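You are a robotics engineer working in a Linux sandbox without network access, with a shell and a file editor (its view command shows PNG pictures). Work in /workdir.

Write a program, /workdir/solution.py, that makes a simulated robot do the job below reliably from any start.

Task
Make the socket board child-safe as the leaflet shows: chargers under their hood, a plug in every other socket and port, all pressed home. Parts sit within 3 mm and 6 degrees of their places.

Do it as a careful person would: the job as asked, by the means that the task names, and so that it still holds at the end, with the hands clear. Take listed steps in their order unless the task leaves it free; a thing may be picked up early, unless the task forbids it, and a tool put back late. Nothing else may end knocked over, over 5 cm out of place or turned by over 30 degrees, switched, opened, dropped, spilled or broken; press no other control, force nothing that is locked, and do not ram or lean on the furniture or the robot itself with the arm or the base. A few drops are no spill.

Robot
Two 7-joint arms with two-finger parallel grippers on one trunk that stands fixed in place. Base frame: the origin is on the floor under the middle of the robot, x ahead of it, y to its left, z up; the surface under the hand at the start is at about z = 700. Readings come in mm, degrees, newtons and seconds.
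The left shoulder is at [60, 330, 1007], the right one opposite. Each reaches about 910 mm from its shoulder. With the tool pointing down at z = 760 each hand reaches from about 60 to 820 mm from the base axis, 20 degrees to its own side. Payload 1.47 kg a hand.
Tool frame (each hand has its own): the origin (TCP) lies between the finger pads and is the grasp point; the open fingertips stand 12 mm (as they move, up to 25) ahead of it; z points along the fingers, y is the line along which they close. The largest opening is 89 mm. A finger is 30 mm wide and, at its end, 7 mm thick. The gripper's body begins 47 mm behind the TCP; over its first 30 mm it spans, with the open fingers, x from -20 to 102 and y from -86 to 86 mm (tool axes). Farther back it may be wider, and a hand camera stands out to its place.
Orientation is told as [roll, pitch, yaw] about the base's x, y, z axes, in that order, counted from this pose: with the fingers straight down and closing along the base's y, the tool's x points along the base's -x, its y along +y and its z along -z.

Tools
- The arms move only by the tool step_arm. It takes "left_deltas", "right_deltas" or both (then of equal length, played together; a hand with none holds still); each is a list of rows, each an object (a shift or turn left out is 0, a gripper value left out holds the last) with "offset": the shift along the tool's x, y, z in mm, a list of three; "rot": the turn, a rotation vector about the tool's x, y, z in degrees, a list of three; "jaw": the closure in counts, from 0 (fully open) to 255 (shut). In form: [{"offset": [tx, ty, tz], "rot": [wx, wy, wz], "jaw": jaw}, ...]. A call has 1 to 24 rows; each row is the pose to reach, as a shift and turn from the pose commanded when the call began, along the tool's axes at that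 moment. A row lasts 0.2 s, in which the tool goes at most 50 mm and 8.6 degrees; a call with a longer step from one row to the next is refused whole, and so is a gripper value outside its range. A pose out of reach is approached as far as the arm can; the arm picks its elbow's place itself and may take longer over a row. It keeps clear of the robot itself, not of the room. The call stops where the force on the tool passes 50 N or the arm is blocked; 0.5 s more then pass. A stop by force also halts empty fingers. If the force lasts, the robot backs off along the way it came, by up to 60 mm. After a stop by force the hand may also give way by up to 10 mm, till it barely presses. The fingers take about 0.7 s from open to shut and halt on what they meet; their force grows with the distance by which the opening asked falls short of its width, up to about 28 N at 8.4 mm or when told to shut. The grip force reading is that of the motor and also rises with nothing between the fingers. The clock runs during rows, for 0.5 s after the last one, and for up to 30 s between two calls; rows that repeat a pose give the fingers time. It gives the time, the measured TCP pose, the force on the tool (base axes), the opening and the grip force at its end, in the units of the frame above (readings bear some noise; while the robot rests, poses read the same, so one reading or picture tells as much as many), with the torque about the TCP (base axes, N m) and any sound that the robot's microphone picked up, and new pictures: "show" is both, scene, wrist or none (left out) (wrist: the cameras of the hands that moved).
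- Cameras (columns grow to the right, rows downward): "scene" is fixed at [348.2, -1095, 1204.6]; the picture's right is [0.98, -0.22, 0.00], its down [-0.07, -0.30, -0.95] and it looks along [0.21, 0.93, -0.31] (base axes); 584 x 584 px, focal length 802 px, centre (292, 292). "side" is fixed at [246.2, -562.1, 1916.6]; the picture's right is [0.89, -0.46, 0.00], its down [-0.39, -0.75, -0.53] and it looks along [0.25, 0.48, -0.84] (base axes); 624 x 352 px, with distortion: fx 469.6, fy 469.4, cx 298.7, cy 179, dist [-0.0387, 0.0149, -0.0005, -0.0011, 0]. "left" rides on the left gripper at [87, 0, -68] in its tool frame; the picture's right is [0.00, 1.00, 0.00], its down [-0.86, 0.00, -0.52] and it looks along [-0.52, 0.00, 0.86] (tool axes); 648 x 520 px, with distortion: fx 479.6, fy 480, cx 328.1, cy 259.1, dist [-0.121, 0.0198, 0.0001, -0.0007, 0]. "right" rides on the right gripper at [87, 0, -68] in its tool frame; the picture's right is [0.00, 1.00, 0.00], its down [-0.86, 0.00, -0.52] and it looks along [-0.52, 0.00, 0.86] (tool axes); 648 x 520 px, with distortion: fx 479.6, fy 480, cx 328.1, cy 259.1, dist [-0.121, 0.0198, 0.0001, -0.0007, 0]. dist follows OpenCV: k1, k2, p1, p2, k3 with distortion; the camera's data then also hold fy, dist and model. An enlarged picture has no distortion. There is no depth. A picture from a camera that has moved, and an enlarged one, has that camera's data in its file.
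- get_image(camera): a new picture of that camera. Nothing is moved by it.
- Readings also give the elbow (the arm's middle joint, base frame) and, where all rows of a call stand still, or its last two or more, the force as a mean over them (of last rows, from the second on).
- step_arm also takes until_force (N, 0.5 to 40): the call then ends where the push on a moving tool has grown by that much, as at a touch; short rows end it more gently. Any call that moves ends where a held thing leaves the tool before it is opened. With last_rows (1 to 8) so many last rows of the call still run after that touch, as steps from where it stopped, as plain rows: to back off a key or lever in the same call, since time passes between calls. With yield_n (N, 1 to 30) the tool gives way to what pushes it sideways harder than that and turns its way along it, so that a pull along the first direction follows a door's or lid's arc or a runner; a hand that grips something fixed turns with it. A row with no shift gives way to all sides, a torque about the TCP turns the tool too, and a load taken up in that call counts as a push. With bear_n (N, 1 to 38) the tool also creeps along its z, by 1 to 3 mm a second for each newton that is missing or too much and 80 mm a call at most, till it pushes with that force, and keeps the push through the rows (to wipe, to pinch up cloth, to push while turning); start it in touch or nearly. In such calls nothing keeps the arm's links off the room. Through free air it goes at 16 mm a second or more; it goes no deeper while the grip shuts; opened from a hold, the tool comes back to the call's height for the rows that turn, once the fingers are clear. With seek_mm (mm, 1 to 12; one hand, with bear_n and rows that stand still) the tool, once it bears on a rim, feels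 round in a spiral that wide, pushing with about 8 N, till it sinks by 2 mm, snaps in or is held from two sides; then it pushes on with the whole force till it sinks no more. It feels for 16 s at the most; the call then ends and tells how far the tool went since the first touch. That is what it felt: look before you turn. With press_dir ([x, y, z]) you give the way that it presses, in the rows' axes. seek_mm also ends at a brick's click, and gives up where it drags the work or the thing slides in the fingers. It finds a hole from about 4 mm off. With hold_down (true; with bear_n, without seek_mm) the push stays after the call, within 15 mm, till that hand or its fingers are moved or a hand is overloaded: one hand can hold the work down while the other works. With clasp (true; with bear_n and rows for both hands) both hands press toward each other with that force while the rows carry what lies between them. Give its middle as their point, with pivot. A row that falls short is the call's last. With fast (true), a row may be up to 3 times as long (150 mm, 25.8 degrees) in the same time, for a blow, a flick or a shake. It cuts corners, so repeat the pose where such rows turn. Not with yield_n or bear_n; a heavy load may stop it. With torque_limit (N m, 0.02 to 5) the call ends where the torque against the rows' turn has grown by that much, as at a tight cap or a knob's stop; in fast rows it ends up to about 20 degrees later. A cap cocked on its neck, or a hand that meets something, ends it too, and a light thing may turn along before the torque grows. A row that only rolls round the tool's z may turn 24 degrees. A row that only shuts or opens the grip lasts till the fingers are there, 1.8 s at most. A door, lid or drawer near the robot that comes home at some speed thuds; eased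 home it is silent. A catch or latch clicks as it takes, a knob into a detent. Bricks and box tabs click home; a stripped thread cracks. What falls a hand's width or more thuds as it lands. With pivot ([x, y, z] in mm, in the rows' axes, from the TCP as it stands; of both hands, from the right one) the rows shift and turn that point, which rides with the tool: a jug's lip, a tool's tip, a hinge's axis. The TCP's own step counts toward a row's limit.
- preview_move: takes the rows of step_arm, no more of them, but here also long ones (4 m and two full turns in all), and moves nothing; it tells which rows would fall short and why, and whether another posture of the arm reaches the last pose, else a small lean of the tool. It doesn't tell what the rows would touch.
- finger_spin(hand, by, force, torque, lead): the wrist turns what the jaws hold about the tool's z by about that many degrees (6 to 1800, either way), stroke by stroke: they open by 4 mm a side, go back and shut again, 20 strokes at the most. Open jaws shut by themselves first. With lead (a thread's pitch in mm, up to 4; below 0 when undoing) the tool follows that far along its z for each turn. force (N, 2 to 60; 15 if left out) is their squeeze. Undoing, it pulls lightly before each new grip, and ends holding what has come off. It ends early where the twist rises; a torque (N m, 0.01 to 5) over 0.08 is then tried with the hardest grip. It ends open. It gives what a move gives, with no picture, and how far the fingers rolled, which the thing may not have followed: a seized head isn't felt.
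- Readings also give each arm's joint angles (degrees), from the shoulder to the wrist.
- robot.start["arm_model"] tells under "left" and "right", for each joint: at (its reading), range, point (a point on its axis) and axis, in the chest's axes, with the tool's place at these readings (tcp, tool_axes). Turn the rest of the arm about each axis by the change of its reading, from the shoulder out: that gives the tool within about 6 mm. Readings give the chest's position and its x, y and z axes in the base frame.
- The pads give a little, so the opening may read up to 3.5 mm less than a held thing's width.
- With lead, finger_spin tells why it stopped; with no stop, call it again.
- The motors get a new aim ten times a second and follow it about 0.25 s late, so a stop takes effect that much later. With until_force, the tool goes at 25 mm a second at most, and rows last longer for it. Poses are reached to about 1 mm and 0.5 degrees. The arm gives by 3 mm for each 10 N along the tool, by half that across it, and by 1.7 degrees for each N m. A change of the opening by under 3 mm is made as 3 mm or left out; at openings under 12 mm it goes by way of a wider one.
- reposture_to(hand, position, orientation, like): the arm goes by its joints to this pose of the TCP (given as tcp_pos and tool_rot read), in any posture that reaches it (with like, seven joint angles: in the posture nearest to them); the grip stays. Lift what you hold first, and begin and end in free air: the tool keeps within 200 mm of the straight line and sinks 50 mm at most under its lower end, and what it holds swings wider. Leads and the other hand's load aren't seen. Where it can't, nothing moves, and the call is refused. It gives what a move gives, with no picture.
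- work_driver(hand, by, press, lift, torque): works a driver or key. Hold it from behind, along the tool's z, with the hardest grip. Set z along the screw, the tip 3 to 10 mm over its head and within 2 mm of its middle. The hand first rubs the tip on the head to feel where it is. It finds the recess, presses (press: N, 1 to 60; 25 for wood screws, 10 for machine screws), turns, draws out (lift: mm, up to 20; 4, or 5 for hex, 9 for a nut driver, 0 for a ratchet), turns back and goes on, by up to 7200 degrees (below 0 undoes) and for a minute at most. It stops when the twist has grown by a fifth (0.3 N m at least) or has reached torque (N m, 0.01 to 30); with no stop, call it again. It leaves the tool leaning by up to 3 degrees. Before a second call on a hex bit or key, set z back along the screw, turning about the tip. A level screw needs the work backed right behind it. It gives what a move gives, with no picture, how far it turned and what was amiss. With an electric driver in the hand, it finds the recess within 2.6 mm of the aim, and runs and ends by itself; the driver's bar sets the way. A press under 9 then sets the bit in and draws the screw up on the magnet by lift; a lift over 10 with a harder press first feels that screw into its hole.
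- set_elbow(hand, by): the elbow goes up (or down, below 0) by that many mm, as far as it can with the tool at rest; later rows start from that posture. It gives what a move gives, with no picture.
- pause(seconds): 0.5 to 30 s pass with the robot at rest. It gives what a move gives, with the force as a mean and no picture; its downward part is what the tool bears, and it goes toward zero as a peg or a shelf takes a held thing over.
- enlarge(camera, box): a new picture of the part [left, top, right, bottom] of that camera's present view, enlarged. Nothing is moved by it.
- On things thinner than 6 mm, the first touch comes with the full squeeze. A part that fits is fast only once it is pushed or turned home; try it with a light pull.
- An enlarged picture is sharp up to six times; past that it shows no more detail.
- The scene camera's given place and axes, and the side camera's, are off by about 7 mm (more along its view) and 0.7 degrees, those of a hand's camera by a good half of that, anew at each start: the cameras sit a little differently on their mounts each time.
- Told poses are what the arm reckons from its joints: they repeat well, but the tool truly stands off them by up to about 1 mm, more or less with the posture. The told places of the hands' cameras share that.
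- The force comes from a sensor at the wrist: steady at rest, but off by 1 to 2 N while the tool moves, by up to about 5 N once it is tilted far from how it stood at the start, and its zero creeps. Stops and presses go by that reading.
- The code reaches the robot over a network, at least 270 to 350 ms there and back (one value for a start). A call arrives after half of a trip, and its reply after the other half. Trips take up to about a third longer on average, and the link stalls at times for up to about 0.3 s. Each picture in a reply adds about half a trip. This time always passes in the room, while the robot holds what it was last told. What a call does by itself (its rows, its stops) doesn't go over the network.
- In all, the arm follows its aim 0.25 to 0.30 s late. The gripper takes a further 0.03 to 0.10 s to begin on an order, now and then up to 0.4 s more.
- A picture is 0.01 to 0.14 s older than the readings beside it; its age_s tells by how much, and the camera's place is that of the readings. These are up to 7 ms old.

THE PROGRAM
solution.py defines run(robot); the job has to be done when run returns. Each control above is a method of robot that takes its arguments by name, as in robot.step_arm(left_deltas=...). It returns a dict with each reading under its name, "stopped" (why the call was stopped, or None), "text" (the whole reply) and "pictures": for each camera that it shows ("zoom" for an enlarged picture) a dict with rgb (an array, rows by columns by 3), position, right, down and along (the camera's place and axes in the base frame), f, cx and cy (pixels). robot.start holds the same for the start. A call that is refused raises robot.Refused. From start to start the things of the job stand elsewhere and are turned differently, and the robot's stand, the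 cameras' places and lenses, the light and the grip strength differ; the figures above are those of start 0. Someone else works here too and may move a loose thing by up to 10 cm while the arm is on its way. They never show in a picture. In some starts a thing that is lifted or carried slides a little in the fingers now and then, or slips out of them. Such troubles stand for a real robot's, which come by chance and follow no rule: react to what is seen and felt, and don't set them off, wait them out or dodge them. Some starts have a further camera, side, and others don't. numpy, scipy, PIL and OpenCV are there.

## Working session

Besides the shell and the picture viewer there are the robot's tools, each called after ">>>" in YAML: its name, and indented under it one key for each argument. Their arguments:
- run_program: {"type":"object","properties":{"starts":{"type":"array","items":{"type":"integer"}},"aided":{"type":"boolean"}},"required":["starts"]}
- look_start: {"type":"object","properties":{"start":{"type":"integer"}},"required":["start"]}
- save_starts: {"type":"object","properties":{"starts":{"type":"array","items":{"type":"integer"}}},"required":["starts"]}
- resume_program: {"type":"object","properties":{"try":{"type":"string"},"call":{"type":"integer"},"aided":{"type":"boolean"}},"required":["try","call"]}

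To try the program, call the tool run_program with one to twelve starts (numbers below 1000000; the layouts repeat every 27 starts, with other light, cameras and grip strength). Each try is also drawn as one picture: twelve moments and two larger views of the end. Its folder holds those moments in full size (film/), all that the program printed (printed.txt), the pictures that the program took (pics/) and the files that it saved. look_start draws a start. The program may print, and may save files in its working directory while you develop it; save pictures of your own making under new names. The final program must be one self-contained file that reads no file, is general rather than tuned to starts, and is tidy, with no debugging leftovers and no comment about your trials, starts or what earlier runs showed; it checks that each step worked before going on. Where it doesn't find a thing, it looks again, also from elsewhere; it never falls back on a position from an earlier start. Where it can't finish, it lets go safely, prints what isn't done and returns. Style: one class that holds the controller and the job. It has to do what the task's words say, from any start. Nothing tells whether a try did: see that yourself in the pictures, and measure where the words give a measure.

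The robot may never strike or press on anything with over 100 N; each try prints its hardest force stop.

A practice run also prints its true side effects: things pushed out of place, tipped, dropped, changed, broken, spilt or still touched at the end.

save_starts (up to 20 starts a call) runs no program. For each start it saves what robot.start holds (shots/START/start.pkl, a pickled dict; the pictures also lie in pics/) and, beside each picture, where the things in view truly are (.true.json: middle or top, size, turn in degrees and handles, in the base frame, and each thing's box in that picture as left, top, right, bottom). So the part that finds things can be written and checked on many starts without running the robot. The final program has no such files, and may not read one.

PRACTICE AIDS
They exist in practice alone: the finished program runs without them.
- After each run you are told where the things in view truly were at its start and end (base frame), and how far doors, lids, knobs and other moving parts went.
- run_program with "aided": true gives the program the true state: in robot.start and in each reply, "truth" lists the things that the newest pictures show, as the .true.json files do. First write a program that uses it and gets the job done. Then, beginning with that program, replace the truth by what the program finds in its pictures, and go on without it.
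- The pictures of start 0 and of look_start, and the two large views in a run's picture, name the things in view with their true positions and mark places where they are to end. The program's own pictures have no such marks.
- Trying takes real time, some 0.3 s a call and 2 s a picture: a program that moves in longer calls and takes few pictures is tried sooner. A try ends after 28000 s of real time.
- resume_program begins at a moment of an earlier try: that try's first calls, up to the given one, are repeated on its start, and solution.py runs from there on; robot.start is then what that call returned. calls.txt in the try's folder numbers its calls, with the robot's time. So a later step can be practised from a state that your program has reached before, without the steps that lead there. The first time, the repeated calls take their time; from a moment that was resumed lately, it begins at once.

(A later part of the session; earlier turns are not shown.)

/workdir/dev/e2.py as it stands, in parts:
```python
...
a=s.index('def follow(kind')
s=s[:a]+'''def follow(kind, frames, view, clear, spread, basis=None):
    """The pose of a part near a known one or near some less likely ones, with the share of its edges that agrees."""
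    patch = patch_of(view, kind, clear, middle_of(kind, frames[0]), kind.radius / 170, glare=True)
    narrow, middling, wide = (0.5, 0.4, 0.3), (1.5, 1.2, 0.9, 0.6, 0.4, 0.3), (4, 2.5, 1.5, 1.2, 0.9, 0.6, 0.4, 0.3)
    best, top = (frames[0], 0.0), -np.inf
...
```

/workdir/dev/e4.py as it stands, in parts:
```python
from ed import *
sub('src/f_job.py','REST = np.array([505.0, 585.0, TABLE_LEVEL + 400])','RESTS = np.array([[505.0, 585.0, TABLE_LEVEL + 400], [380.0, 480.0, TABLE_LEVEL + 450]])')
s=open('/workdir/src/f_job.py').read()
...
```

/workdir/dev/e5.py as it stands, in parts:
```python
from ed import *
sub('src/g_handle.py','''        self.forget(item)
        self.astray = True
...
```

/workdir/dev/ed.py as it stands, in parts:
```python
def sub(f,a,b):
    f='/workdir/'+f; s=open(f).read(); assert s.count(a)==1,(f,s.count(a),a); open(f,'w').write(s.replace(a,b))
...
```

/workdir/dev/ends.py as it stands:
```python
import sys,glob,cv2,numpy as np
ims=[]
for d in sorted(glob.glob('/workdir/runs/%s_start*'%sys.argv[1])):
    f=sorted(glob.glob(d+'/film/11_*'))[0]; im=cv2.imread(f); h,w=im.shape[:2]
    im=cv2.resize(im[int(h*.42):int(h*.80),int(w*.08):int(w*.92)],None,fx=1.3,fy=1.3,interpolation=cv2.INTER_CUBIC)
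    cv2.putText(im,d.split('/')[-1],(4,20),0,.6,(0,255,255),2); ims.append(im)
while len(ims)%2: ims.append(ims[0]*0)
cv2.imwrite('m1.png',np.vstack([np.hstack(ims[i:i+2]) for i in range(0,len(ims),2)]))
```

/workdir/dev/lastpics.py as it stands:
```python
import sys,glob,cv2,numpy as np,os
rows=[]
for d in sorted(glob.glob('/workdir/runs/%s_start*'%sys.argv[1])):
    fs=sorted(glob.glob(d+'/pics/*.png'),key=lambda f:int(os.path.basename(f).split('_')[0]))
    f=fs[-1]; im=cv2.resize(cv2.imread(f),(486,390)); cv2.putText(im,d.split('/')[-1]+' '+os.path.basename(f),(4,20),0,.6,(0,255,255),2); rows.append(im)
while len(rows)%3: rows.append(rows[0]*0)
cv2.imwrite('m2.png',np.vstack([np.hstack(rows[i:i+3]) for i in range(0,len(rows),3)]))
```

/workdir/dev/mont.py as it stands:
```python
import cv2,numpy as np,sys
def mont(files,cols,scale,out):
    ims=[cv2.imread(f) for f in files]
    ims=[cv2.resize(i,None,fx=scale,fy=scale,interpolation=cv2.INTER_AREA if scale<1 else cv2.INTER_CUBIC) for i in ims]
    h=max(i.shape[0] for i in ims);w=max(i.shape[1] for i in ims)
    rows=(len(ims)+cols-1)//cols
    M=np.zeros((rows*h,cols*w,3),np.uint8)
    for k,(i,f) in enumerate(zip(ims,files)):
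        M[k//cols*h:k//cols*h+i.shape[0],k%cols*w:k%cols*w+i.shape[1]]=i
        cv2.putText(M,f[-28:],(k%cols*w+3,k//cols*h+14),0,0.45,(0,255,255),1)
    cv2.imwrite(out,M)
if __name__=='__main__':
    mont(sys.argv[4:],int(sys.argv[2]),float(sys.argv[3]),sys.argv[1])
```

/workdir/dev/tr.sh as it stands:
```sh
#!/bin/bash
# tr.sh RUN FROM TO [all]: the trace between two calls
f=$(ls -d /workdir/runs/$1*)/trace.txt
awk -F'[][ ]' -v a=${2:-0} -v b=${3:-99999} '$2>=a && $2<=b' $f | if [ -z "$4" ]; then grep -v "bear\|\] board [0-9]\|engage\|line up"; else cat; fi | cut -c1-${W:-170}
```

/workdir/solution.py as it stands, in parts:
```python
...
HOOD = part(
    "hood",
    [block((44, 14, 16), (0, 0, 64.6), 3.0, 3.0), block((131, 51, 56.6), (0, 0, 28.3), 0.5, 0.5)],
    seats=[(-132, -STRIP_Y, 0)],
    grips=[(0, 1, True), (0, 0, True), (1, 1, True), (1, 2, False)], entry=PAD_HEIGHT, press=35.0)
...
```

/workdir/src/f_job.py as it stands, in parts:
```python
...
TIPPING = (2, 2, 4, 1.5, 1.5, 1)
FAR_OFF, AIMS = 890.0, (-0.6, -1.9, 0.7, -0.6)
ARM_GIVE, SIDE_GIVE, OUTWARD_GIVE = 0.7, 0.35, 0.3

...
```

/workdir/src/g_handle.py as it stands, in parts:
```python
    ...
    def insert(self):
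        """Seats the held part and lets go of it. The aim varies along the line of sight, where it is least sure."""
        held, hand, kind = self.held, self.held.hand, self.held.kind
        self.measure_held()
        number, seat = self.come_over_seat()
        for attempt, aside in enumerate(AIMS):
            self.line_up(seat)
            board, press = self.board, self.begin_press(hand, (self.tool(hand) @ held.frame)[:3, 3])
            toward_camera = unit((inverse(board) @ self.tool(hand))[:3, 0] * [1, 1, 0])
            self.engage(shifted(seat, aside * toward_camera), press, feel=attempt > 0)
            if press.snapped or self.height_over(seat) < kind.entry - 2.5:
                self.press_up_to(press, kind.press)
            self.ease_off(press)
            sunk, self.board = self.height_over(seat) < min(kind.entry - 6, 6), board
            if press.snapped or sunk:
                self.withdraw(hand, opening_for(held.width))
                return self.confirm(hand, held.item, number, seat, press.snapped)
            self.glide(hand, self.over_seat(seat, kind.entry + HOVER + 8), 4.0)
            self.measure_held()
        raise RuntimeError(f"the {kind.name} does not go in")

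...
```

View /workdir/dev/m1.png

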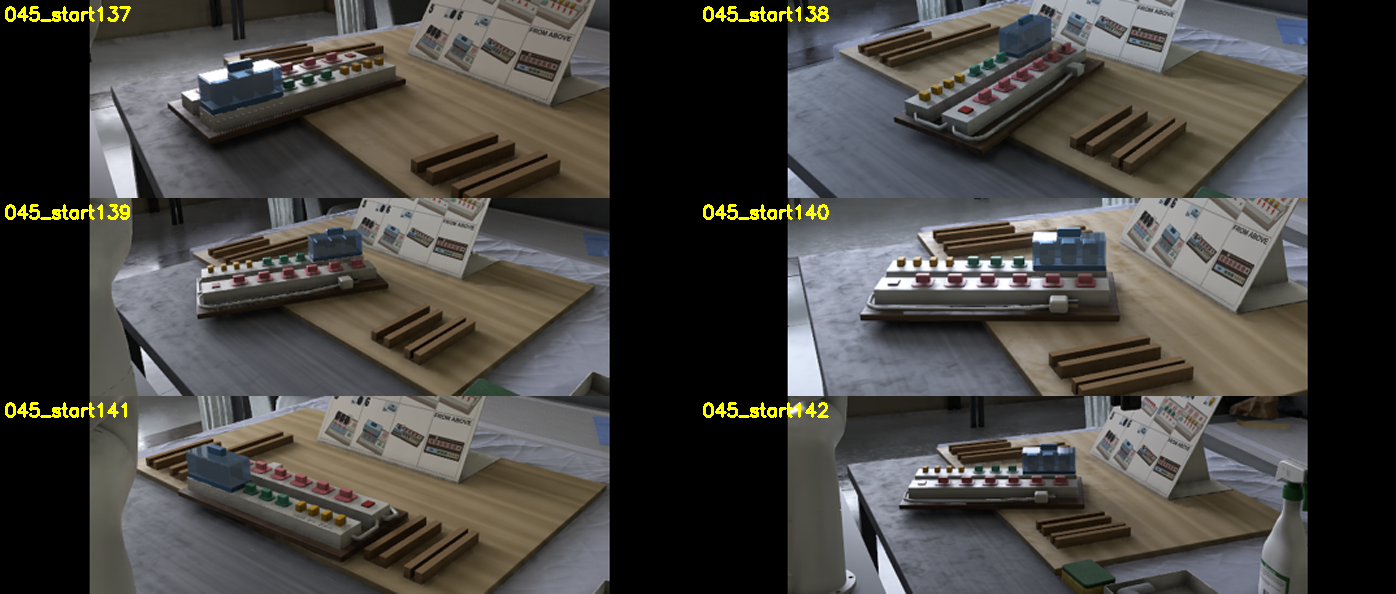

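```bash
cd /workdir/dev; W=170 ./tr.sh 045_start137 245 343 all | grep -v "\] board [0-9]" | head -100; for s in 137 138 139 140 141 142; do echo $s; awk '/=== deliver hood/{f=1} f' ../runs/045_start$s/trace.txt | grep "engage\|seated" | cut -c1-130; done
```

```text
[252 392] inspect three-pin plug [630.4, 1.5, 734.6] tilt 60 yaw 60 share 0.86
[252 392] plan left w 12.0 skew 0 seat 0 cost 2.3 pitch 15 end [364.4, 204.3, 754.8] tilt 1 tooltilt 14
[256 398] before the grasp three-pin plug [630.1, 0.9, 734.9] tilt 60 yaw 60 share 1.00
[260 405] in hand three-pin plug [629.6, 1.5, 775.0] tilt 59 yaw 61 share 0.99 moved [0.8, 0.2, 0.2] [-0.4, -0.7, 0.0]
[264 409] in hand three-pin plug [363.4, 205.8, 802.2] tilt 1 yaw 6 share 1.00 moved [-0.1, -0.0, -0.3] [-0.2, 0.2, -0.2]
[267 412] in hand three-pin plug [362.8, 204.8, 782.1] tilt 1 yaw 6 share 1.00 moved [-0.1, 0.0, 0.2] [0.0, -0.1, 0.0]
[267 412] line up 0.8 0.2
[269 418] bear 2.8 [0.4, -0.6, 0.0] [-0.8, -0.7, 5.8] None
[271 420] tilt [-0.1, -1.6, -0.0] [-1.6, -0.3, 5.6]
[272 421] bear 3.0 [0.2, 0.4, -0.0] [-0.4, -0.8, 5.4] None
[274 423] tilt [-0.0, -1.3, 0.0] [-0.7, -0.8, 5.2]
[275 424] bear 3.3 [0.0, -0.0, 0.3] [-2.8, 0.6, 12.6] None
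[277 426] tilt [-0.1, -0.9, -0.0] [-3.2, -0.3, 12.8]
[277 426] engage [0.4, 0.2, -0.4] [-3.2, -0.3, 12.8]
[278 428] bear -8.4 [0.0, -0.0, -0.0] [-0.9, 0.6, 5.2] None
[279 429] bear -3.0 [-0.2, 0.2, -0.1] [1.1, 1.2, 4.9] None
[280 431] bear -2.7 [-0.2, 0.5, -0.2] [0.0, -0.2, 0.4] None
[281 434] STOP stopped in row 1 (left hand): it sank and bears again, or is held from two sides; the commanded pose is now the measured one [-2.   1.1  5.3]
[282 434] engage [0.0, -0.1, -0.0] [-1.6, 0.7, 5.7]
[283 436] bear -3.4 [0.1, -0.7, 0.7] [-1.6, 0.6, 5.5] None
[284 438] bear -3.2 [0.1, -0.7, 0.5] [-1.3, 0.6, 5.5] None
[285 440] bear -3.2 [0.0, -0.6, -0.0] [-0.2, -0.4, -0.2] None
[287 441] in hand three-pin plug [362.6, 205.1, 789.9] tilt 1 yaw 6 share 0.99 moved [0.0, -0.0, -0.1] [-0.0, -0.0, 0.0]
[290 443] in hand three-pin plug [362.3, 205.1, 781.2] tilt 1 yaw 6 share 0.99 moved [-0.1, 0.0, 0.1] [0.1, -0.0, 0.1]
[290 443] line up 1.4 0.1
[292 449] bear 2.1 [0.0, -0.1, -0.0] [-1.7, 0.2, 6.6] None
[294 450] tilt [0.0, -1.4, 0.0] [-0.4, -1.0, 5.6]
[295 452] bear 3.1 [0.1, 0.4, -0.2] [-2.4, -1.4, 6.4] None
[297 454] tilt [0.1, -1.4, 0.0] [-0.9, -0.9, 5.3]
[298 455] bear 3.3 [0.1, -0.1, -0.1] [-2.8, 1.1, 10.4] None
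[300 457] tilt [0.1, -1.1, 0.0] [-3.4, 1.1, 11.7]
[300 457] engage [1.1, -0.5, -0.2] [-3.4, 1.1, 11.7]
[301 458] bear -7.7 [-0.0, -0.2, 0.1] [-0.1, 0.2, 5.3] None
[302 460] bear -3.0 [-0.0, 0.2, -0.0] [-0.1, 0.3, 5.4] None
[303 462] bear -3.1 [-0.0, 0.2, -0.0] [-0.5, 0.2, 0.4] None
[304 465] STOP stopped in row 1 (left hand): it sank and bears again, or is held from two sides; the commanded pose is now the measured one [-1.5  1.4  5.7]
[305 465] engage [1.2, -0.7, 0.1] [-1.3, 1.4, 6.3]
[306 467] bear -3.8 [-0.1, -0.7, 0.3] [-1.3, 0.0, 5.5] None
[307 469] bear -3.2 [0.2, -0.7, -0.2] [-1.3, 0.7, 4.6] None
[308 470] bear -2.6 [-0.0, -0.7, 0.4] [-0.1, 0.4, 0.1] None
[310 472] in hand three-pin plug [363.3, 205.1, 789.7] tilt 1 yaw 6 share 0.99 moved [0.0, -0.0, -0.1] [-0.1, -0.0, -0.0]
[313 474] in hand three-pin plug [362.4, 204.6, 782.1] tilt 1 yaw 6 share 0.99 moved [-0.0, 0.0, 0.1] [0.0, -0.0, 0.0]
[313 474] line up 1.1 0.2
[315 479] bear 5.6 [-0.1, -0.2, 0.5] [1.8, -2.4, 5.3] None
[317 481] bear 3.3 [-0.2, 0.4, -0.1] [2.4, -1.3, 4.6] None
[319 483] tilt [-0.3, -0.8, -0.0] [2.3, -0.2, 4.7]
[320 484] bear 3.8 [0.0, -0.1, 0.0] [-0.1, -1.2, 5.8] None
[322 487] bear 2.9 [0.1, -0.1, 0.1] [-0.4, -1.3, 6.1] None
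[324 488] tilt [0.3, -1.6, 0.0] [0.3, 0.0, 5.3]
[325 490] bear 3.3 [-0.1, 0.0, 0.1] [-0.5, -1.0, 8.2] None
[327 492] tilt [-0.0, -0.8, -0.0] [-0.3, -0.8, 8.2]
[327 492] engage [0.4, -0.8, -12.8] [-0.3, -0.8, 8.2]
[328 494] bear -5.0 [0.0, 0.1, -0.1] [0.6, -0.5, 4.4] None
[329 495] bear -2.3 [0.0, -0.1, -0.1] [-0.2, 0.5, 4.0] None
[330 497] bear -2.1 [-0.0, -0.4, 0.0] [-0.3, 1.6, 2.0] None
[331 500] STOP stopped in row 1 (left hand): it sank and bears again, or is held from two sides; the commanded pose is now the measured one [-0.5  1.4  2.5]
[332 500] engage [-0.2, -0.8, -12.4] [-0.4, 1.0, 2.9]
[333 502] bear 5.6 [0.2, 0.7, 0.1] [-2.2, 0.2, 11.2] None
[335 504] tilt [0.1, -0.9, 0.0] [-1.8, 0.1, 11.3]
[336 506] bear 5.6 [0.2, 0.7, 0.2] [-0.5, -0.6, 16.4] None
[338 508] HEARD snap
[338 508] bear 5.6 [0.2, 0.7, 0.0] [-1.8, 0.8, 25.8] snap
[339 510] bear -12.0 [0.1, 0.4, 0.0] [4.1, -0.9, 2.2] None
[343 514] seated three-pin plug [365.1, 204.5, 760.5] tilt 0 yaw 6 share 1.00 [0.79, -0.08, 0.57]
[343 514] === deliver two-pin plug [ 551. -194.  744.]
137
[748 1117] engage [-0.6, 0.0, -1.6] [-3.5, -0.1, 11.1]
[752 1123] engage [-0.6, -1.0, -7.2] [1.0, 0.3, 3.0]
[761 1132] seated hood [389.8, 120.4, 785.1] tilt 1 yaw 6 share 1.00 [0.18, 0.11, 0.7]
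138
[664 1105] engage [-1.0, -0.4, 2.3] [2.1, 0.5, 8.2]
[667 1115] engage [-2.7, 2.9, -5.5] [-0.6, 0.0, 2.4]
[678 1130] seated hood [776.2, 76.2, 789.7] tilt 1 yaw -170 share 0.85 [0.26, 0.1, 2.22]
[682 1136] seated hood [777.3, 76.5, 786.1] tilt 0 yaw -170 share 0.99 [0.05, -0.4, -1.02]
139
[708 1140] engage [0.7, -0.1, -6.3] [1.5, 0.8, 7.3]
[718 1152] seated hood [702.9, 33.7, 787.5] tilt 1 yaw 157 share 0.72 [-0.07, 0.12, 0.38]
140
[643 1009] engage [-0.1, -0.4, -0.2] [0.3, 0.8, 8.8]
[645 1028] engage [-4.0, 1.1, -7.0] [5.5, -2.7, 6.5]
[654 1040] seated hood [672.6, -9.1, 788.5] tilt 1 yaw 156 share 0.77 [-0.58, 0.32, 1.81]
141
[699 1191] engage [-0.0, -1.3, -0.2] [-0.6, -1.9, 7.7]
[701 1199] engage [0.3, 0.2, -7.2] [-0.3, -0.5, 1.4]
[711 1212] seated hood [509.8, 92.4, 787.8] tilt 0 yaw 94 share 0.63 [0.14, -0.17, 0.29]
142
[669 1073] engage [-0.3, 1.1, 0.3] [-0.3, -1.0, 8.6]
[671 1092] engage [3.1, 5.3, -1.1] [-2.7, 0.9, 9.1]
[679 1103] engage [0.1, 0.0, -0.1] [0.5, -1.2, 8.6]
[681 1122] engage [4.6, -1.0, -4.8] [-1.1, -2.4, 7.8]
[701 1150] engage [0.2, 0.2, 0.1] [-0.6, -0.9, 9.1]
[704 1161] engage [0.5, 0.2, -6.7] [-0.1, -1.2, 3.4]
[714 1174] seated hood [654.7, 63.2, 788.4] tilt 1 yaw -24 share 0.99 [-0.47, -0.12, 0.23]
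```

```bash
cd /workdir/dev; for s in 140 142 138; do echo $s; awk '/=== deliver hood/{f=1} f' ../runs/045_start$s/trace.txt | grep -v "\] board [0-9]" | cut -c1-170 | tail -n +4; done; cat hoods.py; python hoods.py 045
```

```text
140
[623 974] plan right w 44.0 skew 0 seat 0 cost 6.7 pitch 30 end [669.6, -6.4, 758.8] tilt 1 tooltilt 30
[627 982] before the grasp hood [784.3, -258.6, 742.4] tilt 90 yaw -15 share 1.00
[631 990] in hand hood [783.3, -257.9, 782.8] tilt 90 yaw -15 share 1.00 moved [1.2, 0.2, -0.5] [-0.3, -0.1, 0.3]
[637 998] in hand hood [667.8, -5.0, 851.9] tilt 1 yaw 156 share 0.92 moved [-0.3, 0.1, -0.2] [-0.0, -0.2, -0.1]
[641 1003] in hand hood [668.4, -7.8, 801.6] tilt 0 yaw 156 share 0.88 moved [0.0, -0.1, 0.2] [-0.3, 0.2, -0.1]
[641 1003] line up 1.1 0.6
[643 1009] bear 2.7 [-0.4, 0.4, -0.1] [0.3, 0.8, 8.8] None
[643 1009] engage [-0.1, -0.4, -0.2] [0.3, 0.8, 8.8]
[644 1010] bear -5.5 [-0.2, 0.3, -0.1] [0.0, 0.2, -0.3] None
[645 1028] engage [-4.0, 1.1, -7.0] [5.5, -2.7, 6.5]
[646 1030] bear 5.6 [0.2, 0.7, 0.4] [3.7, -1.6, 13.1] None
[647 1032] bear 5.6 [-0.1, 0.4, -0.2] [1.0, -2.4, 20.1] None
[648 1033] HEARD snap
[648 1033] bear 5.6 [-0.1, 0.2, -0.0] [2.1, -0.7, 23.7] snap
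[649 1035] bear -12.0 [-0.4, 0.3, -0.0] [-0.3, -2.5, 12.7] None
[650 1037] bear -8.2 [0.3, -0.3, -0.1] [2.0, -1.0, 3.3] None
[654 1040] seated hood [672.6, -9.1, 788.5] tilt 1 yaw 156 share 0.77 [-0.58, 0.32, 1.81]
[655 1046] straighten right [ 27.  33.  -6.  95.  39.  37. 109.]
142
[624 992] plan right w 56.6 skew 0 seat None cost 11.4 pitch 90 end [800.9, -310.4, 781.6] tilt 90 tooltilt 68
[627 1000] before the grasp hood [776.0, -296.9, 742.8] tilt 90 yaw 72 share 0.89
[631 1007] in hand hood [775.8, -296.0, 781.9] tilt 90 yaw 72 share 0.93 moved [-0.4, -0.3, 0.6] [-0.0, 0.3, 0.0]
[636 1016] in hand hood [775.0, -295.2, 802.8] tilt 90 yaw 155 share 0.99 moved [-0.2, 0.1, 0.1] [-0.1, -0.0, 0.3]
[639 1022] STOP stopped in row 10 (right hand): the force on the tool changed by as much as was asked; the commanded pose now lies on the row's line, as far along as the 
[649 1038] inspect hood [774.8, -295.6, 782.4] tilt 90 yaw 61 share 0.83
[649 1038] plan right w 14.0 skew 0 seat 0 cost 4.0 pitch 23 end [655.8, 64.2, 759.0] tilt 1 tooltilt 23
[653 1047] before the grasp hood [775.2, -295.9, 782.2] tilt 90 yaw -47 share 1.00
[657 1054] in hand hood [775.4, -296.5, 821.9] tilt 90 yaw -42 share 0.97 moved [0.2, -0.4, 1.1] [0.3, 0.3, 0.0]
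[663 1063] in hand hood [653.9, 63.6, 850.1] tilt 1 yaw -23 share 1.00 moved [0.1, 0.2, 0.2] [0.4, 0.3, -0.3]
[667 1068] in hand hood [654.7, 64.0, 801.2] tilt 1 yaw -23 share 1.00 moved [0.1, 0.0, -0.2] [-0.0, 0.0, -0.1]
[667 1068] line up 0.7 0.5
[669 1073] bear 2.7 [-0.0, -0.5, 0.5] [-0.3, -1.0, 8.6] None
[669 1073] engage [-0.3, 1.1, 0.3] [-0.3, -1.0, 8.6]
[670 1075] bear -5.3 [-0.1, -0.1, -0.0] [-0.6, 0.1, 3.7] None
[671 1092] engage [3.1, 5.3, -1.1] [-2.7, 0.9, 9.1]
[672 1094] bear -5.7 [0.3, 0.7, -0.7] [-0.2, -0.1, 0.0] None
[674 1096] in hand hood [654.5, 64.1, 809.8] tilt 1 yaw -24 share 1.00 moved [-0.1, -0.0, -0.5] [0.4, 1.5, -0.1]
[677 1098] in hand hood [654.8, 64.0, 801.0] tilt 1 yaw -23 share 1.00 moved [0.0, 0.0, -0.0] [0.1, 0.1, -0.0]
[677 1098] line up 0.8 0.2
[679 1103] bear 3.1 [-0.1, -0.4, 0.0] [0.5, -1.2, 8.6] None
[679 1103] engage [0.1, 0.0, -0.1] [0.5, -1.2, 8.6]
[680 1105] bear -5.3 [-0.3, -0.2, 0.0] [-1.3, -1.2, 3.9] None
[681 1122] engage [4.6, -1.0, -4.8] [-1.1, -2.4, 7.8]
[682 1124] bear 5.6 [-0.1, 0.3, -0.1] [0.9, -1.2, 13.1] None
[683 1126] bear 5.6 [-0.3, 0.4, -0.1] [1.3, -1.0, 17.6] None
[684 1127] bear 5.6 [-0.3, 0.5, -0.1] [2.7, 0.8, 22.5] None
[685 1129] bear 5.6 [-0.3, 0.6, -0.2] [-0.1, -1.1, 29.9] None
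[686 1131] bear 5.6 [-0.2, 0.5, -0.1] [0.8, -0.6, 34.3] None
[687 1132] bear 2.6 [0.1, 0.4, 0.1] [-1.7, -1.7, 37.9] None
[688 1134] bear -12.0 [0.1, 0.3, -0.1] [-0.7, 0.5, 24.7] None
[689 1136] bear -12.0 [0.2, -0.1, -0.0] [-0.9, 0.6, 12.4] None
[690 1137] bear -8.0 [0.5, -0.7, 0.1] [-0.7, -0.5, 5.6] None
[691 1139] bear -3.2 [0.2, -0.7, 0.3] [-0.7, -0.8, 2.4] None
[693 1141] in hand hood [653.5, 65.2, 809.6] tilt 3 yaw -23 share 1.00 moved [-0.3, 0.2, -1.0] [-0.3, 3.5, -0.0]
[696 1143] in hand hood [655.6, 64.8, 802.3] tilt 1 yaw -23 share 1.00 moved [0.0, -0.0, 0.0] [-0.2, 0.0, 0.0]
[696 1143] line up 2.5 0.6
[699 1145] in hand hood [655.6, 63.1, 800.2] tilt 1 yaw -24 share 1.00 moved [-0.0, -0.0, 0.0] [-0.0, 0.0, 0.0]
[699 1145] line up 1.2 0.5
[701 1150] bear 3.1 [0.1, -0.7, -0.6] [-0.6, -0.9, 9.1] None
[701 1150] engage [0.2, 0.2, 0.1] [-0.6, -0.9, 9.1]
[702 1152] bear -5.7 [-0.2, -0.4, 0.1] [-1.5, -0.5, 4.1] None
[703 1154] bear -2.2 [0.0, 0.1, 0.1] [-0.4, -0.3, 1.7] None
[704 1161] STOP stopped in row 1 (right hand): it sank and bears again, or is held from two sides; the commanded pose is now the measured one [ 1.5 -0.8  1.5]
[704 1161] engage [0.5, 0.2, -6.7] [-0.1, -1.2, 3.4]
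[705 1163] bear 5.6 [0.7, 0.7, -0.7] [1.0, -1.1, 8.8] None
[706 1164] bear 5.6 [0.3, 0.6, -0.5] [2.9, -0.5, 12.3] None
[707 1166] bear 5.6 [-0.3, 0.5, -0.2] [0.9, -1.1, 18.5] None
[708 1168] HEARD snap
[708 1168] bear 5.6 [-0.0, 0.3, -0.2] [2.6, 0.0, 22.8] snap
[709 1169] bear -12.0 [-0.1, 0.5, -0.0] [-1.0, 0.0, 10.7] None
[710 1171] bear -6.8 [0.3, -0.1, -0.0] [-0.2, -0.2, 3.8] None
[714 1174] seated hood [654.7, 63.2, 788.4] tilt 1 yaw -24 share 0.99 [-0.47, -0.12, 0.23]
[715 1181] straighten right [ 33.  44.  13.  75. -41.  56. -92.]
138
[621 1027] plan right w 44.0 skew 0 seat None cost 14.2 pitch 53 end [810.0, -180.0, 715.8] tilt 0 tooltilt 53
[624 1035] before the grasp hood [807.2, -352.8, 741.5] tilt 90 yaw -96 share 1.00
[628 1042] in hand hood [808.1, -352.7, 781.6] tilt 90 yaw -96 share 1.00 moved [1.7, 0.6, 0.9] [-0.0, 0.5, -0.0]
[631 1048] in hand hood [810.5, -178.4, 767.4] tilt 1 yaw 150 share 1.00 moved [-0.3, 0.6, 0.8] [0.4, 0.7, -0.0]
[645 1074] inspect hood [811.3, -180.6, 745.7] tilt 1 yaw 150 share 0.91
[645 1074] plan right w 14.0 skew 0 seat 0 cost 5.4 pitch 30 end [775.5, 77.5, 757.8] tilt 0 tooltilt 30
[650 1083] before the grasp hood [811.1, -180.4, 745.7] tilt 1 yaw 150 share 1.00
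[654 1090] in hand hood [810.5, -180.6, 785.8] tilt 1 yaw 150 share 1.00 moved [0.9, 0.4, 0.2] [0.0, -0.7, -0.0]
[658 1094] in hand hood [774.3, 78.1, 850.9] tilt 0 yaw -170 share 0.99 moved [0.7, 0.4, -1.3] [0.2, -0.8, -0.1]
[662 1099] in hand hood [774.6, 79.8, 801.3] tilt 0 yaw -170 share 0.99 moved [0.2, 0.0, -0.1] [0.1, -0.3, 0.0]
[662 1099] line up 1.5 0.4
[664 1105] bear 2.3 [-0.0, 0.7, -0.0] [2.1, 0.5, 8.2] None
[664 1105] engage [-1.0, -0.4, 2.3] [2.1, 0.5, 8.2]
[665 1106] bear -5.0 [0.1, 0.1, -0.0] [-0.5, -0.2, 4.5] None
[666 1108] bear -2.5 [0.0, -0.2, -0.0] [0.1, 0.2, 2.9] None
[667 1115] STOP stopped in row 1 (right hand): it sank and bears again, or is held from two sides; the commanded pose is now the measured one [ 0.9 -0.2  1. ]
[667 1115] engage [-2.7, 2.9, -5.5] [-0.6, 0.0, 2.4]
[668 1117] bear 5.6 [-0.2, -0.1, 0.3] [0.2, 0.9, 6.6] None
[669 1118] bear 5.6 [-0.3, -0.1, 0.3] [-0.3, 0.6, 10.9] None
[670 1120] bear 5.6 [-0.2, 0.2, -0.1] [-1.3, 0.5, 16.3] None
[671 1122] HEARD snap
[671 1122] bear 5.6 [-0.3, 0.6, -0.2] [3.0, 2.5, 18.8] snap
[672 1124] bear -12.0 [-0.2, 0.7, -0.2] [-5.7, -3.9, 11.6] None
[673 1126] bear -7.5 [0.7, -0.3, 0.1] [1.4, 0.1, 4.2] None
[674 1127] bear -2.2 [0.7, -0.4, 0.2] [-1.0, -0.4, 2.1] None
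[678 1130] seated hood [776.2, 76.2, 789.7] tilt 1 yaw -170 share 0.85 [0.26, 0.1, 2.22]
[682 1136] seated hood [777.3, 76.5, 786.1] tilt 0 yaw -170 share 0.99 [0.05, -0.4, -1.02]
[684 1143] straighten right [ -6.  38.  36.  78. -10.  42.  62.]
import sys,glob
from mont import mont
files=[sorted(glob.glob(d+'/v*_seated0.jpg'))[-1] for p in sys.argv[1:] for d in sorted(glob.glob('/workdir/runs/%s_start*'%p))]
mont(files,4 if len(files)>6 else 3,0.7,'/workdir/dev/m1.png')
```

```bash
cd /workdir/dev; cat > /tmp/e.py <<'EOF'
import sys; sys.path.insert(0,'/workdir/dev')
from ed import sub
sub('src/g_handle.py','''        for attempt, aside in enumerate(AIMS):
''','''        for attempt, aside in enumerate(HOOD_AIMS if kind is HOOD else PLUG_AIMS):
''')
sub('src/f_job.py','''FAR_OFF, AIMS = 890.0, (-0.6, -1.9, 0.7, -0.6)
''','''PLUG_AIMS, HOOD_AIMS = (-0.6, -1.9, 0.7, -0.6), (0.0, 1.0, -1.0, 0.0)
FAR_OFF = 890.0
''')
EOF
python /tmp/e.py; python t48.py | grep "first z"; python build.py; cd ..; python -m py_compile solution.py; awk 'length>120' solution.py | wc -l; python - <<'EOF'
import ast,re,collections
s=open('/workdir/solution.py').read(); t=ast.parse(s)
defs=[n.name for n in ast.walk(t) if isinstance(n,(ast.FunctionDef,ast.ClassDef))]
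for n in t.body:
    if isinstance(n,ast.Assign): defs+=[x.id for tg in n.targets for x in ast.walk(tg) if isinstance(x,ast.Name)]
    if isinstance(n,(ast.Import,ast.ImportFrom)): defs+=[a.asname or a.name for a in n.names]
print('unused',[d for d in defs if len(re.findall(r'\b'+d+r'\b',s))<2])
# unused locals
for f in ast.walk(t):
    if isinstance(f,ast.FunctionDef):
        st={x.id for x in ast.walk(f) if isinstance(x,ast.Name) and isinstance(x.ctx,ast.Store)}|{a.arg for a in f.args.args}
        ld={x.id for x in ast.walk(f) if isinstance(x,ast.Name) and isinstance(x.ctx,ast.Load)}
        u=st-ld-{'_','self'}
        if u: print(f.name,u)
print([l for l in s.splitlines() if re.search(r'open\(|pickle|truth|print\(',l)])
print([l.strip() for l in s.splitlines() if re.search(r'#',l) and '-----' not in l])
EOF
cp solution.py dev/final_046.py; rm -rf dev/src_046; cp -r src dev/src_046
```

```text
three-pin 264 first z pct [-12.    -11.4   -10.8    -0.575   0.2     0.511] on rim(>-2.2) 75 retries 2 failed 0
two-pin 132 first z pct [-11.3   -10.825 -10.3    -9.675  -0.6     0.3  ] on rim(>-2.2) 28 retries 0 failed 0
port 181 first z pct [-6.7  -5.5  -4.8  -1.6  -0.9  -0.08] on rim(>-2.2) 64 retries 7 failed 3
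charger 135 first z pct [-12.93  -12.    -11.2    -1.9    -1.14   -0.306] on rim(>-2.2) 37 retries 2 failed 0
hood 46 first z pct [-7.35  -6.375 -0.3    0.275  0.75   2.09 ] on rim(>-2.2) 28 retries 3 failed 0
2190 lines
0
unused ['__init__']
['                print(f"Setback: {setback}.")', '            print(f"Stopped: {setback}.")', '        print(f"Not done: {\', \'.join(missing)}." if missing else "All parts are seated.")']
["# The two strips, the chargers' pad, the switch, the base, the mains plug and the two runs of its cord."]
```

>>> run_program:
  starts: [143,144,145,146,147,148]

```text
start 143: the program ran to its end; ended at 1212 s after 767 calls; force stops 0; side effects: none; picture: runs/046_start143/film.png
truly, at the start (base frame, mm): socket board middle [585.0, -61.0, 740.0], turned -101.0 degrees; wall charger middle [536.0, 305.0, 747.0], turned -90.0 degrees; wall charger middle [600.0, 305.0, 747.0], turned -90.0 degrees; wall charger middle [664.0, 305.0, 747.0], turned -90.0 degrees; three-pin safety plug middle [533.0, 208.0, 735.0], turned -90.0 degrees; three-pin safety plug middle [880.0, 272.0, 732.0], turned -36.0 degrees; three-pin safety plug middle [677.0, 389.0, 717.0], turned 109.0 degrees; three-pin safety plug middle [756.0, 207.0, 735.0], turned -150.0 degrees; three-pin safety plug middle [564.0, 396.0, 717.0], turned 4.0 degrees; three-pin safety plug middle [789.0, 53.0, 732.0], turned 68.0 degrees; two-pin safety plug middle [550.0, -345.0, 735.0], turned -90.0 degrees; two-pin safety plug middle [605.0, -345.0, 735.0], turned -90.0 degrees; two-pin safety plug middle [660.0, -345.0, 735.0], turned -90.0 degrees; port plug middle [541.0, -420.0, 738.0], turned -90.0 degrees; port plug middle [587.0, -420.0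, 738.0], turned -90.0 degrees; port plug middle [633.0, -420.0, 738.0], turned -90.0 degrees
truly, at the end (base frame, mm): socket board middle [578.0, -61.0, 740.0], turned -101.0 degrees; wall charger middle [556.0, 116.0, 777.0], turned -101.0 degrees; wall charger middle [541.0, 40.0, 777.0], turned -101.0 degrees; wall charger middle [548.0, 78.0, 777.0], turned 79.0 degrees; three-pin safety plug middle [641.0, 89.0, 757.0], turned -101.0 degrees; three-pin safety plug middle [586.0, -185.0, 757.0], turned -101.0 degrees; three-pin safety plug middle [619.0, -20.0, 757.0], turned -101.0 degrees; three-pin safety plug middle [608.0, -75.0, 757.0], turned -101.0 degrees; three-pin safety plug middle [630.0, 35.0, 757.0], turned -101.0 degrees; three-pin safety plug middle [597.0, -130.0, 757.0], turned -101.0 degrees; two-pin safety plug middle [531.0, -11.0, 758.0], turned 79.0 degrees; two-pin safety plug middle [523.0, -52.0, 758.0], turned 79.0 degrees; two-pin safety plug middle [515.0, -94.0, 758.0], turned -101.0 degrees; port plug middle [506.0, -137.0, 760.0], turned -101.0 degrees; port plug middle [494.0, -196.0, 760.0], turned -101.0 degrees; port plug middle [500.0, -166.0, 760.0], turned -101.0 degrees
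Setback: the move was stopped: stopped in row 4 (left hand): the held thing left the tool; the commanded pose is now the measured one.
Setback: the board is not where it was.
Setback: the hood has slipped out of the fingers.
All parts are seated.

start 144: the program ran to its end; ended at 1168 s after 695 calls; force stops 0; side effects: none; picture: runs/046_start144/film.png
truly, at the start (base frame, mm): socket board middle [611.0, 100.0, 740.0], turned -150.0 degrees; wall charger middle [536.0, 505.0, 747.0], turned -90.0 degrees; wall charger middle [600.0, 505.0, 747.0], turned -90.0 degrees; wall charger middle [664.0, 505.0, 747.0], turned -90.0 degrees; three-pin safety plug middle [652.0, 412.0, 735.0], turned -70.0 degrees; three-pin safety plug middle [879.0, 484.0, 732.0], turned 75.0 degrees; three-pin safety plug middle [568.0, 330.0, 732.0], turned -159.0 degrees; three-pin safety plug middle [745.0, 353.0, 732.0], turned -117.0 degrees; three-pin safety plug middle [728.0, 512.0, 732.0], turned -7.0 degrees; three-pin safety plug middle [798.0, 488.0, 732.0], turned -123.0 degrees; two-pin safety plug middle [550.0, -145.0, 735.0], turned -90.0 degrees; two-pin safety plug middle [605.0, -145.0, 735.0], turned -90.0 degrees; two-pin safety plug middle [660.0, -145.0, 735.0], turned -90.0 degrees; port plug middle [541.0, -220.0, 738.0], turned -90.0 degrees; port plug middle [587.0, -220.0, 738.0], turned -90.0 degrees; port plug middle [633.0, -220.0, 738.0], turned -90.0 degrees
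truly, at the end (base frame, mm): socket board middle [608.0, 101.0, 740.0], turned -150.0 degrees; wall charger middle [728.0, 234.0, 777.0], turned 30.0 degrees; wall charger middle [694.0, 214.0, 777.0], turned 30.0 degrees; wall charger middle [660.0, 195.0, 777.0], turned 29.0 degrees; three-pin safety plug middle [714.0, 125.0, 757.0], turned -150.0 degrees; three-pin safety plug middle [520.0, 13.0, 757.0], turned -150.0 degrees; three-pin safety plug middle [763.0, 152.0, 757.0], turned -150.0 degrees; three-pin safety plug middle [617.0, 69.0, 757.0], turned -150.0 degrees; three-pin safety plug middle [666.0, 97.0, 757.0], turned -150.0 degrees; three-pin safety plug middle [569.0, 41.0, 757.0], turned -150.0 degrees; two-pin safety plug middle [615.0, 169.0, 758.0], turned -150.0 degrees; two-pin safety plug middle [579.0, 148.0, 758.0], turned -150.0 degrees; two-pin safety plug middle [542.0, 127.0, 757.0], turned 30.0 degrees; port plug middle [504.0, 105.0, 760.0], turned 29.0 degrees; port plug middle [452.0, 75.0, 760.0], turned -150.0 degrees; port plug middle [478.0, 90.0, 760.0], turned 30.0 degrees
Setback: the hood is not seen where it was.
All parts are seated.

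start 145: the program ran to its end; ended at 1057 s after 666 calls; force stops 0; side effects: none; picture: runs/046_start145/film.png
truly, at the start (base frame, mm): socket board middle [663.0, -70.0, 740.0], turned -90.0 degrees; wall charger middle [536.0, 305.0, 747.0], turned -90.0 degrees; wall charger middle [600.0, 305.0, 747.0], turned -90.0 degrees; wall charger middle [664.0, 305.0, 747.0], turned -90.0 degrees; three-pin safety plug middle [706.0, 393.0, 717.0], turned 62.0 degrees; three-pin safety plug middle [764.0, 278.0, 732.0], turned 25.0 degrees; three-pin safety plug middle [884.0, 181.0, 732.0], turned -165.0 degrees; three-pin safety plug middle [816.0, 55.0, 732.0], turned -4.0 degrees; three-pin safety plug middle [706.0, 208.0, 735.0], turned 168.0 degrees; three-pin safety plug middle [853.0, 265.0, 732.0], turned -170.0 degrees; two-pin safety plug middle [550.0, -345.0, 735.0], turned -90.0 degrees; two-pin safety plug middle [605.0, -345.0, 735.0], turned -90.0 degrees; two-pin safety plug middle [660.0, -345.0, 735.0], turned -90.0 degrees; port plug middle [541.0, -420.0, 738.0], turned -90.0 degrees; port plug middle [587.0, -420.0, 738.0], turned -90.0 degrees; port plug middle [633.0, -420.0, 738.0], turned -90.0 degrees
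truly, at the end (base frame, mm): socket board middle [662.0, -68.0, 740.0], turned -90.0 degrees; wall charger middle [605.0, 102.0, 777.0], turned -90.0 degrees; wall charger middle [606.0, 24.0, 777.0], turned -89.0 degrees; wall charger middle [605.0, 63.0, 777.0], turned 90.0 degrees; three-pin safety plug middle [693.0, 92.0, 757.0], turned -90.0 degrees; three-pin safety plug middle [694.0, -20.0, 757.0], turned -90.0 degrees; three-pin safety plug middle [694.0, -188.0, 757.0], turned -90.0 degrees; three-pin safety plug middle [694.0, -76.0, 757.0], turned -90.0 degrees; three-pin safety plug middle [693.0, 36.0, 757.0], turned -90.0 degrees; three-pin safety plug middle [694.0, -132.0, 757.0], turned -90.0 degrees; two-pin safety plug middle [606.0, -28.0, 758.0], turned -90.0 degrees; two-pin safety plug middle [606.0, -112.0, 758.0], turned 90.0 degrees; two-pin safety plug middle [606.0, -70.0, 757.0], turned -90.0 degrees; port plug middle [606.0, -246.0, 760.0], turned -89.0 degrees; port plug middle [606.0, -186.0, 760.0], turned -89.0 degrees; port plug middle [606.0, -156.0, 760.0], turned -89.0 degrees
All parts are seated.

start 146: the program ran to its end; ended at 1288 s after 793 calls; force stops 0; side effects: none; picture: runs/046_start146/film.png
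truly, at the start (base frame, mm): socket board middle [641.0, -74.0, 739.0], turned -173.0 degrees; wall charger middle [536.0, 405.0, 747.0], turned -90.0 degrees; wall charger middle [600.0, 405.0, 747.0], turned -90.0 degrees; wall charger middle [664.0, 405.0, 747.0], turned -90.0 degrees; three-pin safety plug middle [712.0, 498.0, 718.0], turned -10.0 degrees; three-pin safety plug middle [872.0, 307.0, 732.0], turned -173.0 degrees; three-pin safety plug middle [625.0, 145.0, 732.0], turned -5.0 degrees; three-pin safety plug middle [826.0, 422.0, 732.0], turned -72.0 degrees; three-pin safety plug middle [675.0, 543.0, 716.0], turned 145.0 degrees; three-pin safety plug middle [754.0, 374.0, 732.0], turned -53.0 degrees; two-pin safety plug middle [550.0, -245.0, 735.0], turned -90.0 degrees; two-pin safety plug middle [605.0, -245.0, 735.0], turned -90.0 degrees; two-pin safety plug middle [660.0, -245.0, 735.0], turned -90.0 degrees; port plug middle [541.0, -320.0, 738.0], turned -90.0 degrees; port plug middle [587.0, -320.0, 738.0], turned -90.0 degrees; port plug middle [633.0, -320.0, 738.0], turned -90.0 degrees
truly, at the end (base frame, mm): socket board middle [636.0, -74.0, 739.0], turned -173.0 degrees; wall charger middle [720.0, -7.0, 777.0], turned 7.0 degrees; wall charger middle [759.0, -2.0, 777.0], turned -173.0 degrees; wall charger middle [797.0, 3.0, 777.0], turned -173.0 degrees; three-pin safety plug middle [576.0, -114.0, 756.0], turned -173.0 degrees; three-pin safety plug middle [798.0, -86.0, 757.0], turned -173.0 degrees; three-pin safety plug middle [632.0, -107.0, 756.0], turned -173.0 degrees; three-pin safety plug middle [743.0, -93.0, 757.0], turned -173.0 degrees; three-pin safety plug middle [687.0, -100.0, 756.0], turned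 -173.0 degrees; three-pin safety plug middle [521.0, -121.0, 755.0], turned -173.0 degrees; two-pin safety plug middle [668.0, -14.0, 757.0], turned 7.0 degrees; two-pin safety plug middle [627.0, -19.0, 756.0], turned 7.0 degrees; two-pin safety plug middle [585.0, -24.0, 756.0], turned 7.0 degrees; port plug middle [541.0, -30.0, 758.0], turned -173.0 degrees; port plug middle [482.0, -37.0, 758.0], turned -173.0 degrees; port plug middle [512.0, -33.0, 758.0], turned 7.0 degrees
Setback: the arm finds no way to its rest.
All parts are seated.

start 147: the program ran to its end; ended at 1169 s after 747 calls; force stops 0; side effects: none; picture: runs/046_start147/film.png
truly, at the start (base frame, mm): socket board middle [652.0, -143.0, 739.0], turned -1.0 degrees; wall charger middle [586.0, 355.0, 747.0], turned -90.0 degrees; wall charger middle [650.0, 355.0, 747.0], turned -90.0 degrees; wall charger middle [714.0, 355.0, 747.0], turned -90.0 degrees; three-pin safety plug middle [653.0, 97.0, 732.0], turned -79.0 degrees; three-pin safety plug middle [576.0, 161.0, 732.0], turned -103.0 degrees; three-pin safety plug middle [796.0, 350.0, 732.0], turned 11.0 degrees; three-pin safety plug middle [766.0, 123.0, 732.0], turned 42.0 degrees; three-pin safety plug middle [683.0, 449.0, 718.0], turned -32.0 degrees; three-pin safety plug middle [858.0, 306.0, 732.0], turned -160.0 degrees; two-pin safety plug middle [600.0, -295.0, 735.0], turned -90.0 degrees; two-pin safety plug middle [655.0, -295.0, 735.0], turned -90.0 degrees; two-pin safety plug middle [710.0, -295.0, 735.0], turned -90.0 degrees; port plug middle [591.0, -370.0, 738.0], turned -90.0 degrees; port plug middle [637.0, -370.0, 738.0], turned -90.0 degrees; port plug middle [683.0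, -370.0, 738.0], turned -90.0 degrees
truly, at the end (base frame, mm): socket board middle [649.0, -143.0, 739.0], turned -1.0 degrees; wall charger middle [557.0, -198.0, 775.0], turned 180.0 degrees; wall charger middle [518.0, -197.0, 775.0], turned -1.0 degrees; wall charger middle [479.0, -196.0, 775.0], turned 0.0 degrees; three-pin safety plug middle [658.0, -111.0, 756.0], turned -1.0 degrees; three-pin safety plug middle [714.0, -111.0, 756.0], turned -1.0 degrees; three-pin safety plug middle [546.0, -109.0, 755.0], turned -1.0 degrees; three-pin safety plug middle [602.0, -110.0, 756.0], turned -1.0 degrees; three-pin safety plug middle [770.0, -112.0, 757.0], turned -1.0 degrees; three-pin safety plug middle [490.0, -108.0, 755.0], turned -1.0 degrees; two-pin safety plug middle [693.0, -199.0, 757.0], turned 179.0 degrees; two-pin safety plug middle [651.0, -199.0, 756.0], turned 179.0 degrees; two-pin safety plug middle [609.0, -198.0, 756.0], turned 179.0 degrees; port plug middle [737.0, -200.0, 759.0], turned -1.0 degrees; port plug middle [767.0, -200.0, 760.0], turned 179.0 degrees; port plug middle [797.0, -200.0, 760.0], turned 0.0 degrees
Setback: the move was stopped: stopped in row 6 (left hand): the held thing left the tool; the commanded pose is now the measured one.
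Setback: the move was stopped: stopped in row 11 (right hand): the held thing left the tool; the commanded pose is now the measured one.
All parts are seated.

start 148: the program ran to its end; ended at 1069 s after 682 calls; force stops 0; side effects: none; picture: runs/046_start148/film.png
truly, at the start (base frame, mm): socket board middle [544.0, -148.0, 739.0], turned 164.0 degrees; wall charger middle [536.0, 305.0, 747.0], turned -90.0 degrees; wall charger middle [600.0, 305.0, 747.0], turned -90.0 degrees; wall charger middle [664.0, 305.0, 747.0], turned -90.0 degrees; three-pin safety plug middle [615.0, 71.0, 732.0], turned -156.0 degrees; three-pin safety plug middle [774.0, 161.0, 731.0], turned -148.0 degrees; three-pin safety plug middle [748.0, 328.0, 732.0], turned -43.0 degrees; three-pin safety plug middle [562.0, 397.0, 717.0], turned 151.0 degrees; three-pin safety plug middle [732.0, 86.0, 732.0], turned 51.0 degrees; three-pin safety plug middle [825.0, 294.0, 732.0], turned -115.0 degrees; two-pin safety plug middle [550.0, -345.0, 735.0], turned -90.0 degrees; two-pin safety plug middle [605.0, -345.0, 735.0], turned -90.0 degrees; two-pin safety plug middle [660.0, -345.0, 735.0], turned -90.0 degrees; port plug middle [541.0, -420.0, 738.0], turned -90.0 degrees; port plug middle [587.0, -420.0, 738.0], turned -90.0 degrees; port plug middle [633.0, -420.0, 738.0], turned -90.0 degrees
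truly, at the end (base frame, mm): socket board middle [541.0, -147.0, 739.0], turned 165.0 degrees; wall charger middle [644.0, -117.0, 777.0], turned 164.0 degrees; wall charger middle [720.0, -138.0, 777.0], turned 165.0 degrees; wall charger middle [682.0, -127.0, 777.0], turned -15.0 degrees; three-pin safety plug middle [687.0, -220.0, 757.0], turned 165.0 degrees; three-pin safety plug middle [633.0, -205.0, 756.0], turned 165.0 degrees; three-pin safety plug middle [417.0, -146.0, 754.0], turned 165.0 degrees; three-pin safety plug middle [525.0, -175.0, 755.0], turned 165.0 degrees; three-pin safety plug middle [471.0, -160.0, 755.0], turned 165.0 degrees; three-pin safety plug middle [579.0, -190.0, 756.0], turned 165.0 degrees; two-pin safety plug middle [594.0, -103.0, 757.0], turned -15.0 degrees; two-pin safety plug middle [554.0, -92.0, 756.0], turned -15.0 degrees; two-pin safety plug middle [513.0, -81.0, 756.0], turned -16.0 degrees; port plug middle [471.0, -69.0, 758.0], turned -15.0 degrees; port plug middle [442.0, -62.0, 758.0], turned 165.0 degrees; port plug middle [384.0, -46.0, 757.0], turned -15.0 degrees
All parts are seated.
```

```bash
cd /workdir/dev; python lastpics.py 046; python ends.py 046; cat rawm.py; grep -n "left the tool\|refused\|Refused\|reposture\|set_elbow" ../runs/046_start146/calls.txt | cut -c1-160 | head -40; head -5 ../runs/046_start146/calls.txt | cut -c1-250
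```

```text
import sys,glob,cv2,numpy as np,os
d='/workdir/runs/'+sys.argv[1]; a,b=int(sys.argv[2]),int(sys.argv[3]); w=int(sys.argv[4]) if len(sys.argv)>4 else 200
fs=[f for f in sorted(glob.glob(d+'/pics/*.png'),key=lambda f:int(os.path.basename(f).split('_')[0])) if a<=int(os.path.basename(f).split('_')[0])<=b]
ims=[]
for f in fs:
    im=cv2.resize(cv2.imread(f),(w,int(w*.8)),interpolation=cv2.INTER_AREA); cv2.putText(im,os.path.basename(f)[:-4],(2,12),0,.45,(0,255,255),1); ims.append(im)
c=1600//w
while len(ims)%c: ims.append(ims[0]*0)
cv2.imwrite('m1.png',np.vstack([np.hstack(ims[i:i+c]) for i in range(0,len(ims),c)])); print(len(fs))
2:2 7.0 s set_elbow
3:3 9.2 s reposture_to
5:5 16.4 s reposture_to
49:49 76.8 s set_elbow
72:72 129.3 s set_elbow
114:114 202.3 s set_elbow
125:125 223.3 s reposture_to
153:153 267.3 s reposture_to
201:201 347.1 s set_elbow
291:291 496.5 s set_elbow
299:299 509.3 s set_elbow
641:641 1025.9 s set_elbow
680:680 1093.2 s set_elbow
688:688 1105.8 s set_elbow
690:690 1108.6 s set_elbow
692:692 1111.3 s set_elbow
696:696 1119.0 s set_elbow
710:710 1143.7 s reposture_to
790:790 1287.5 s reposture_to
1 5.6 s step_arm
2 7.0 s set_elbow
3 9.2 s reposture_to
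4 14.8 s step_arm
5 16.4 s reposture_to
```

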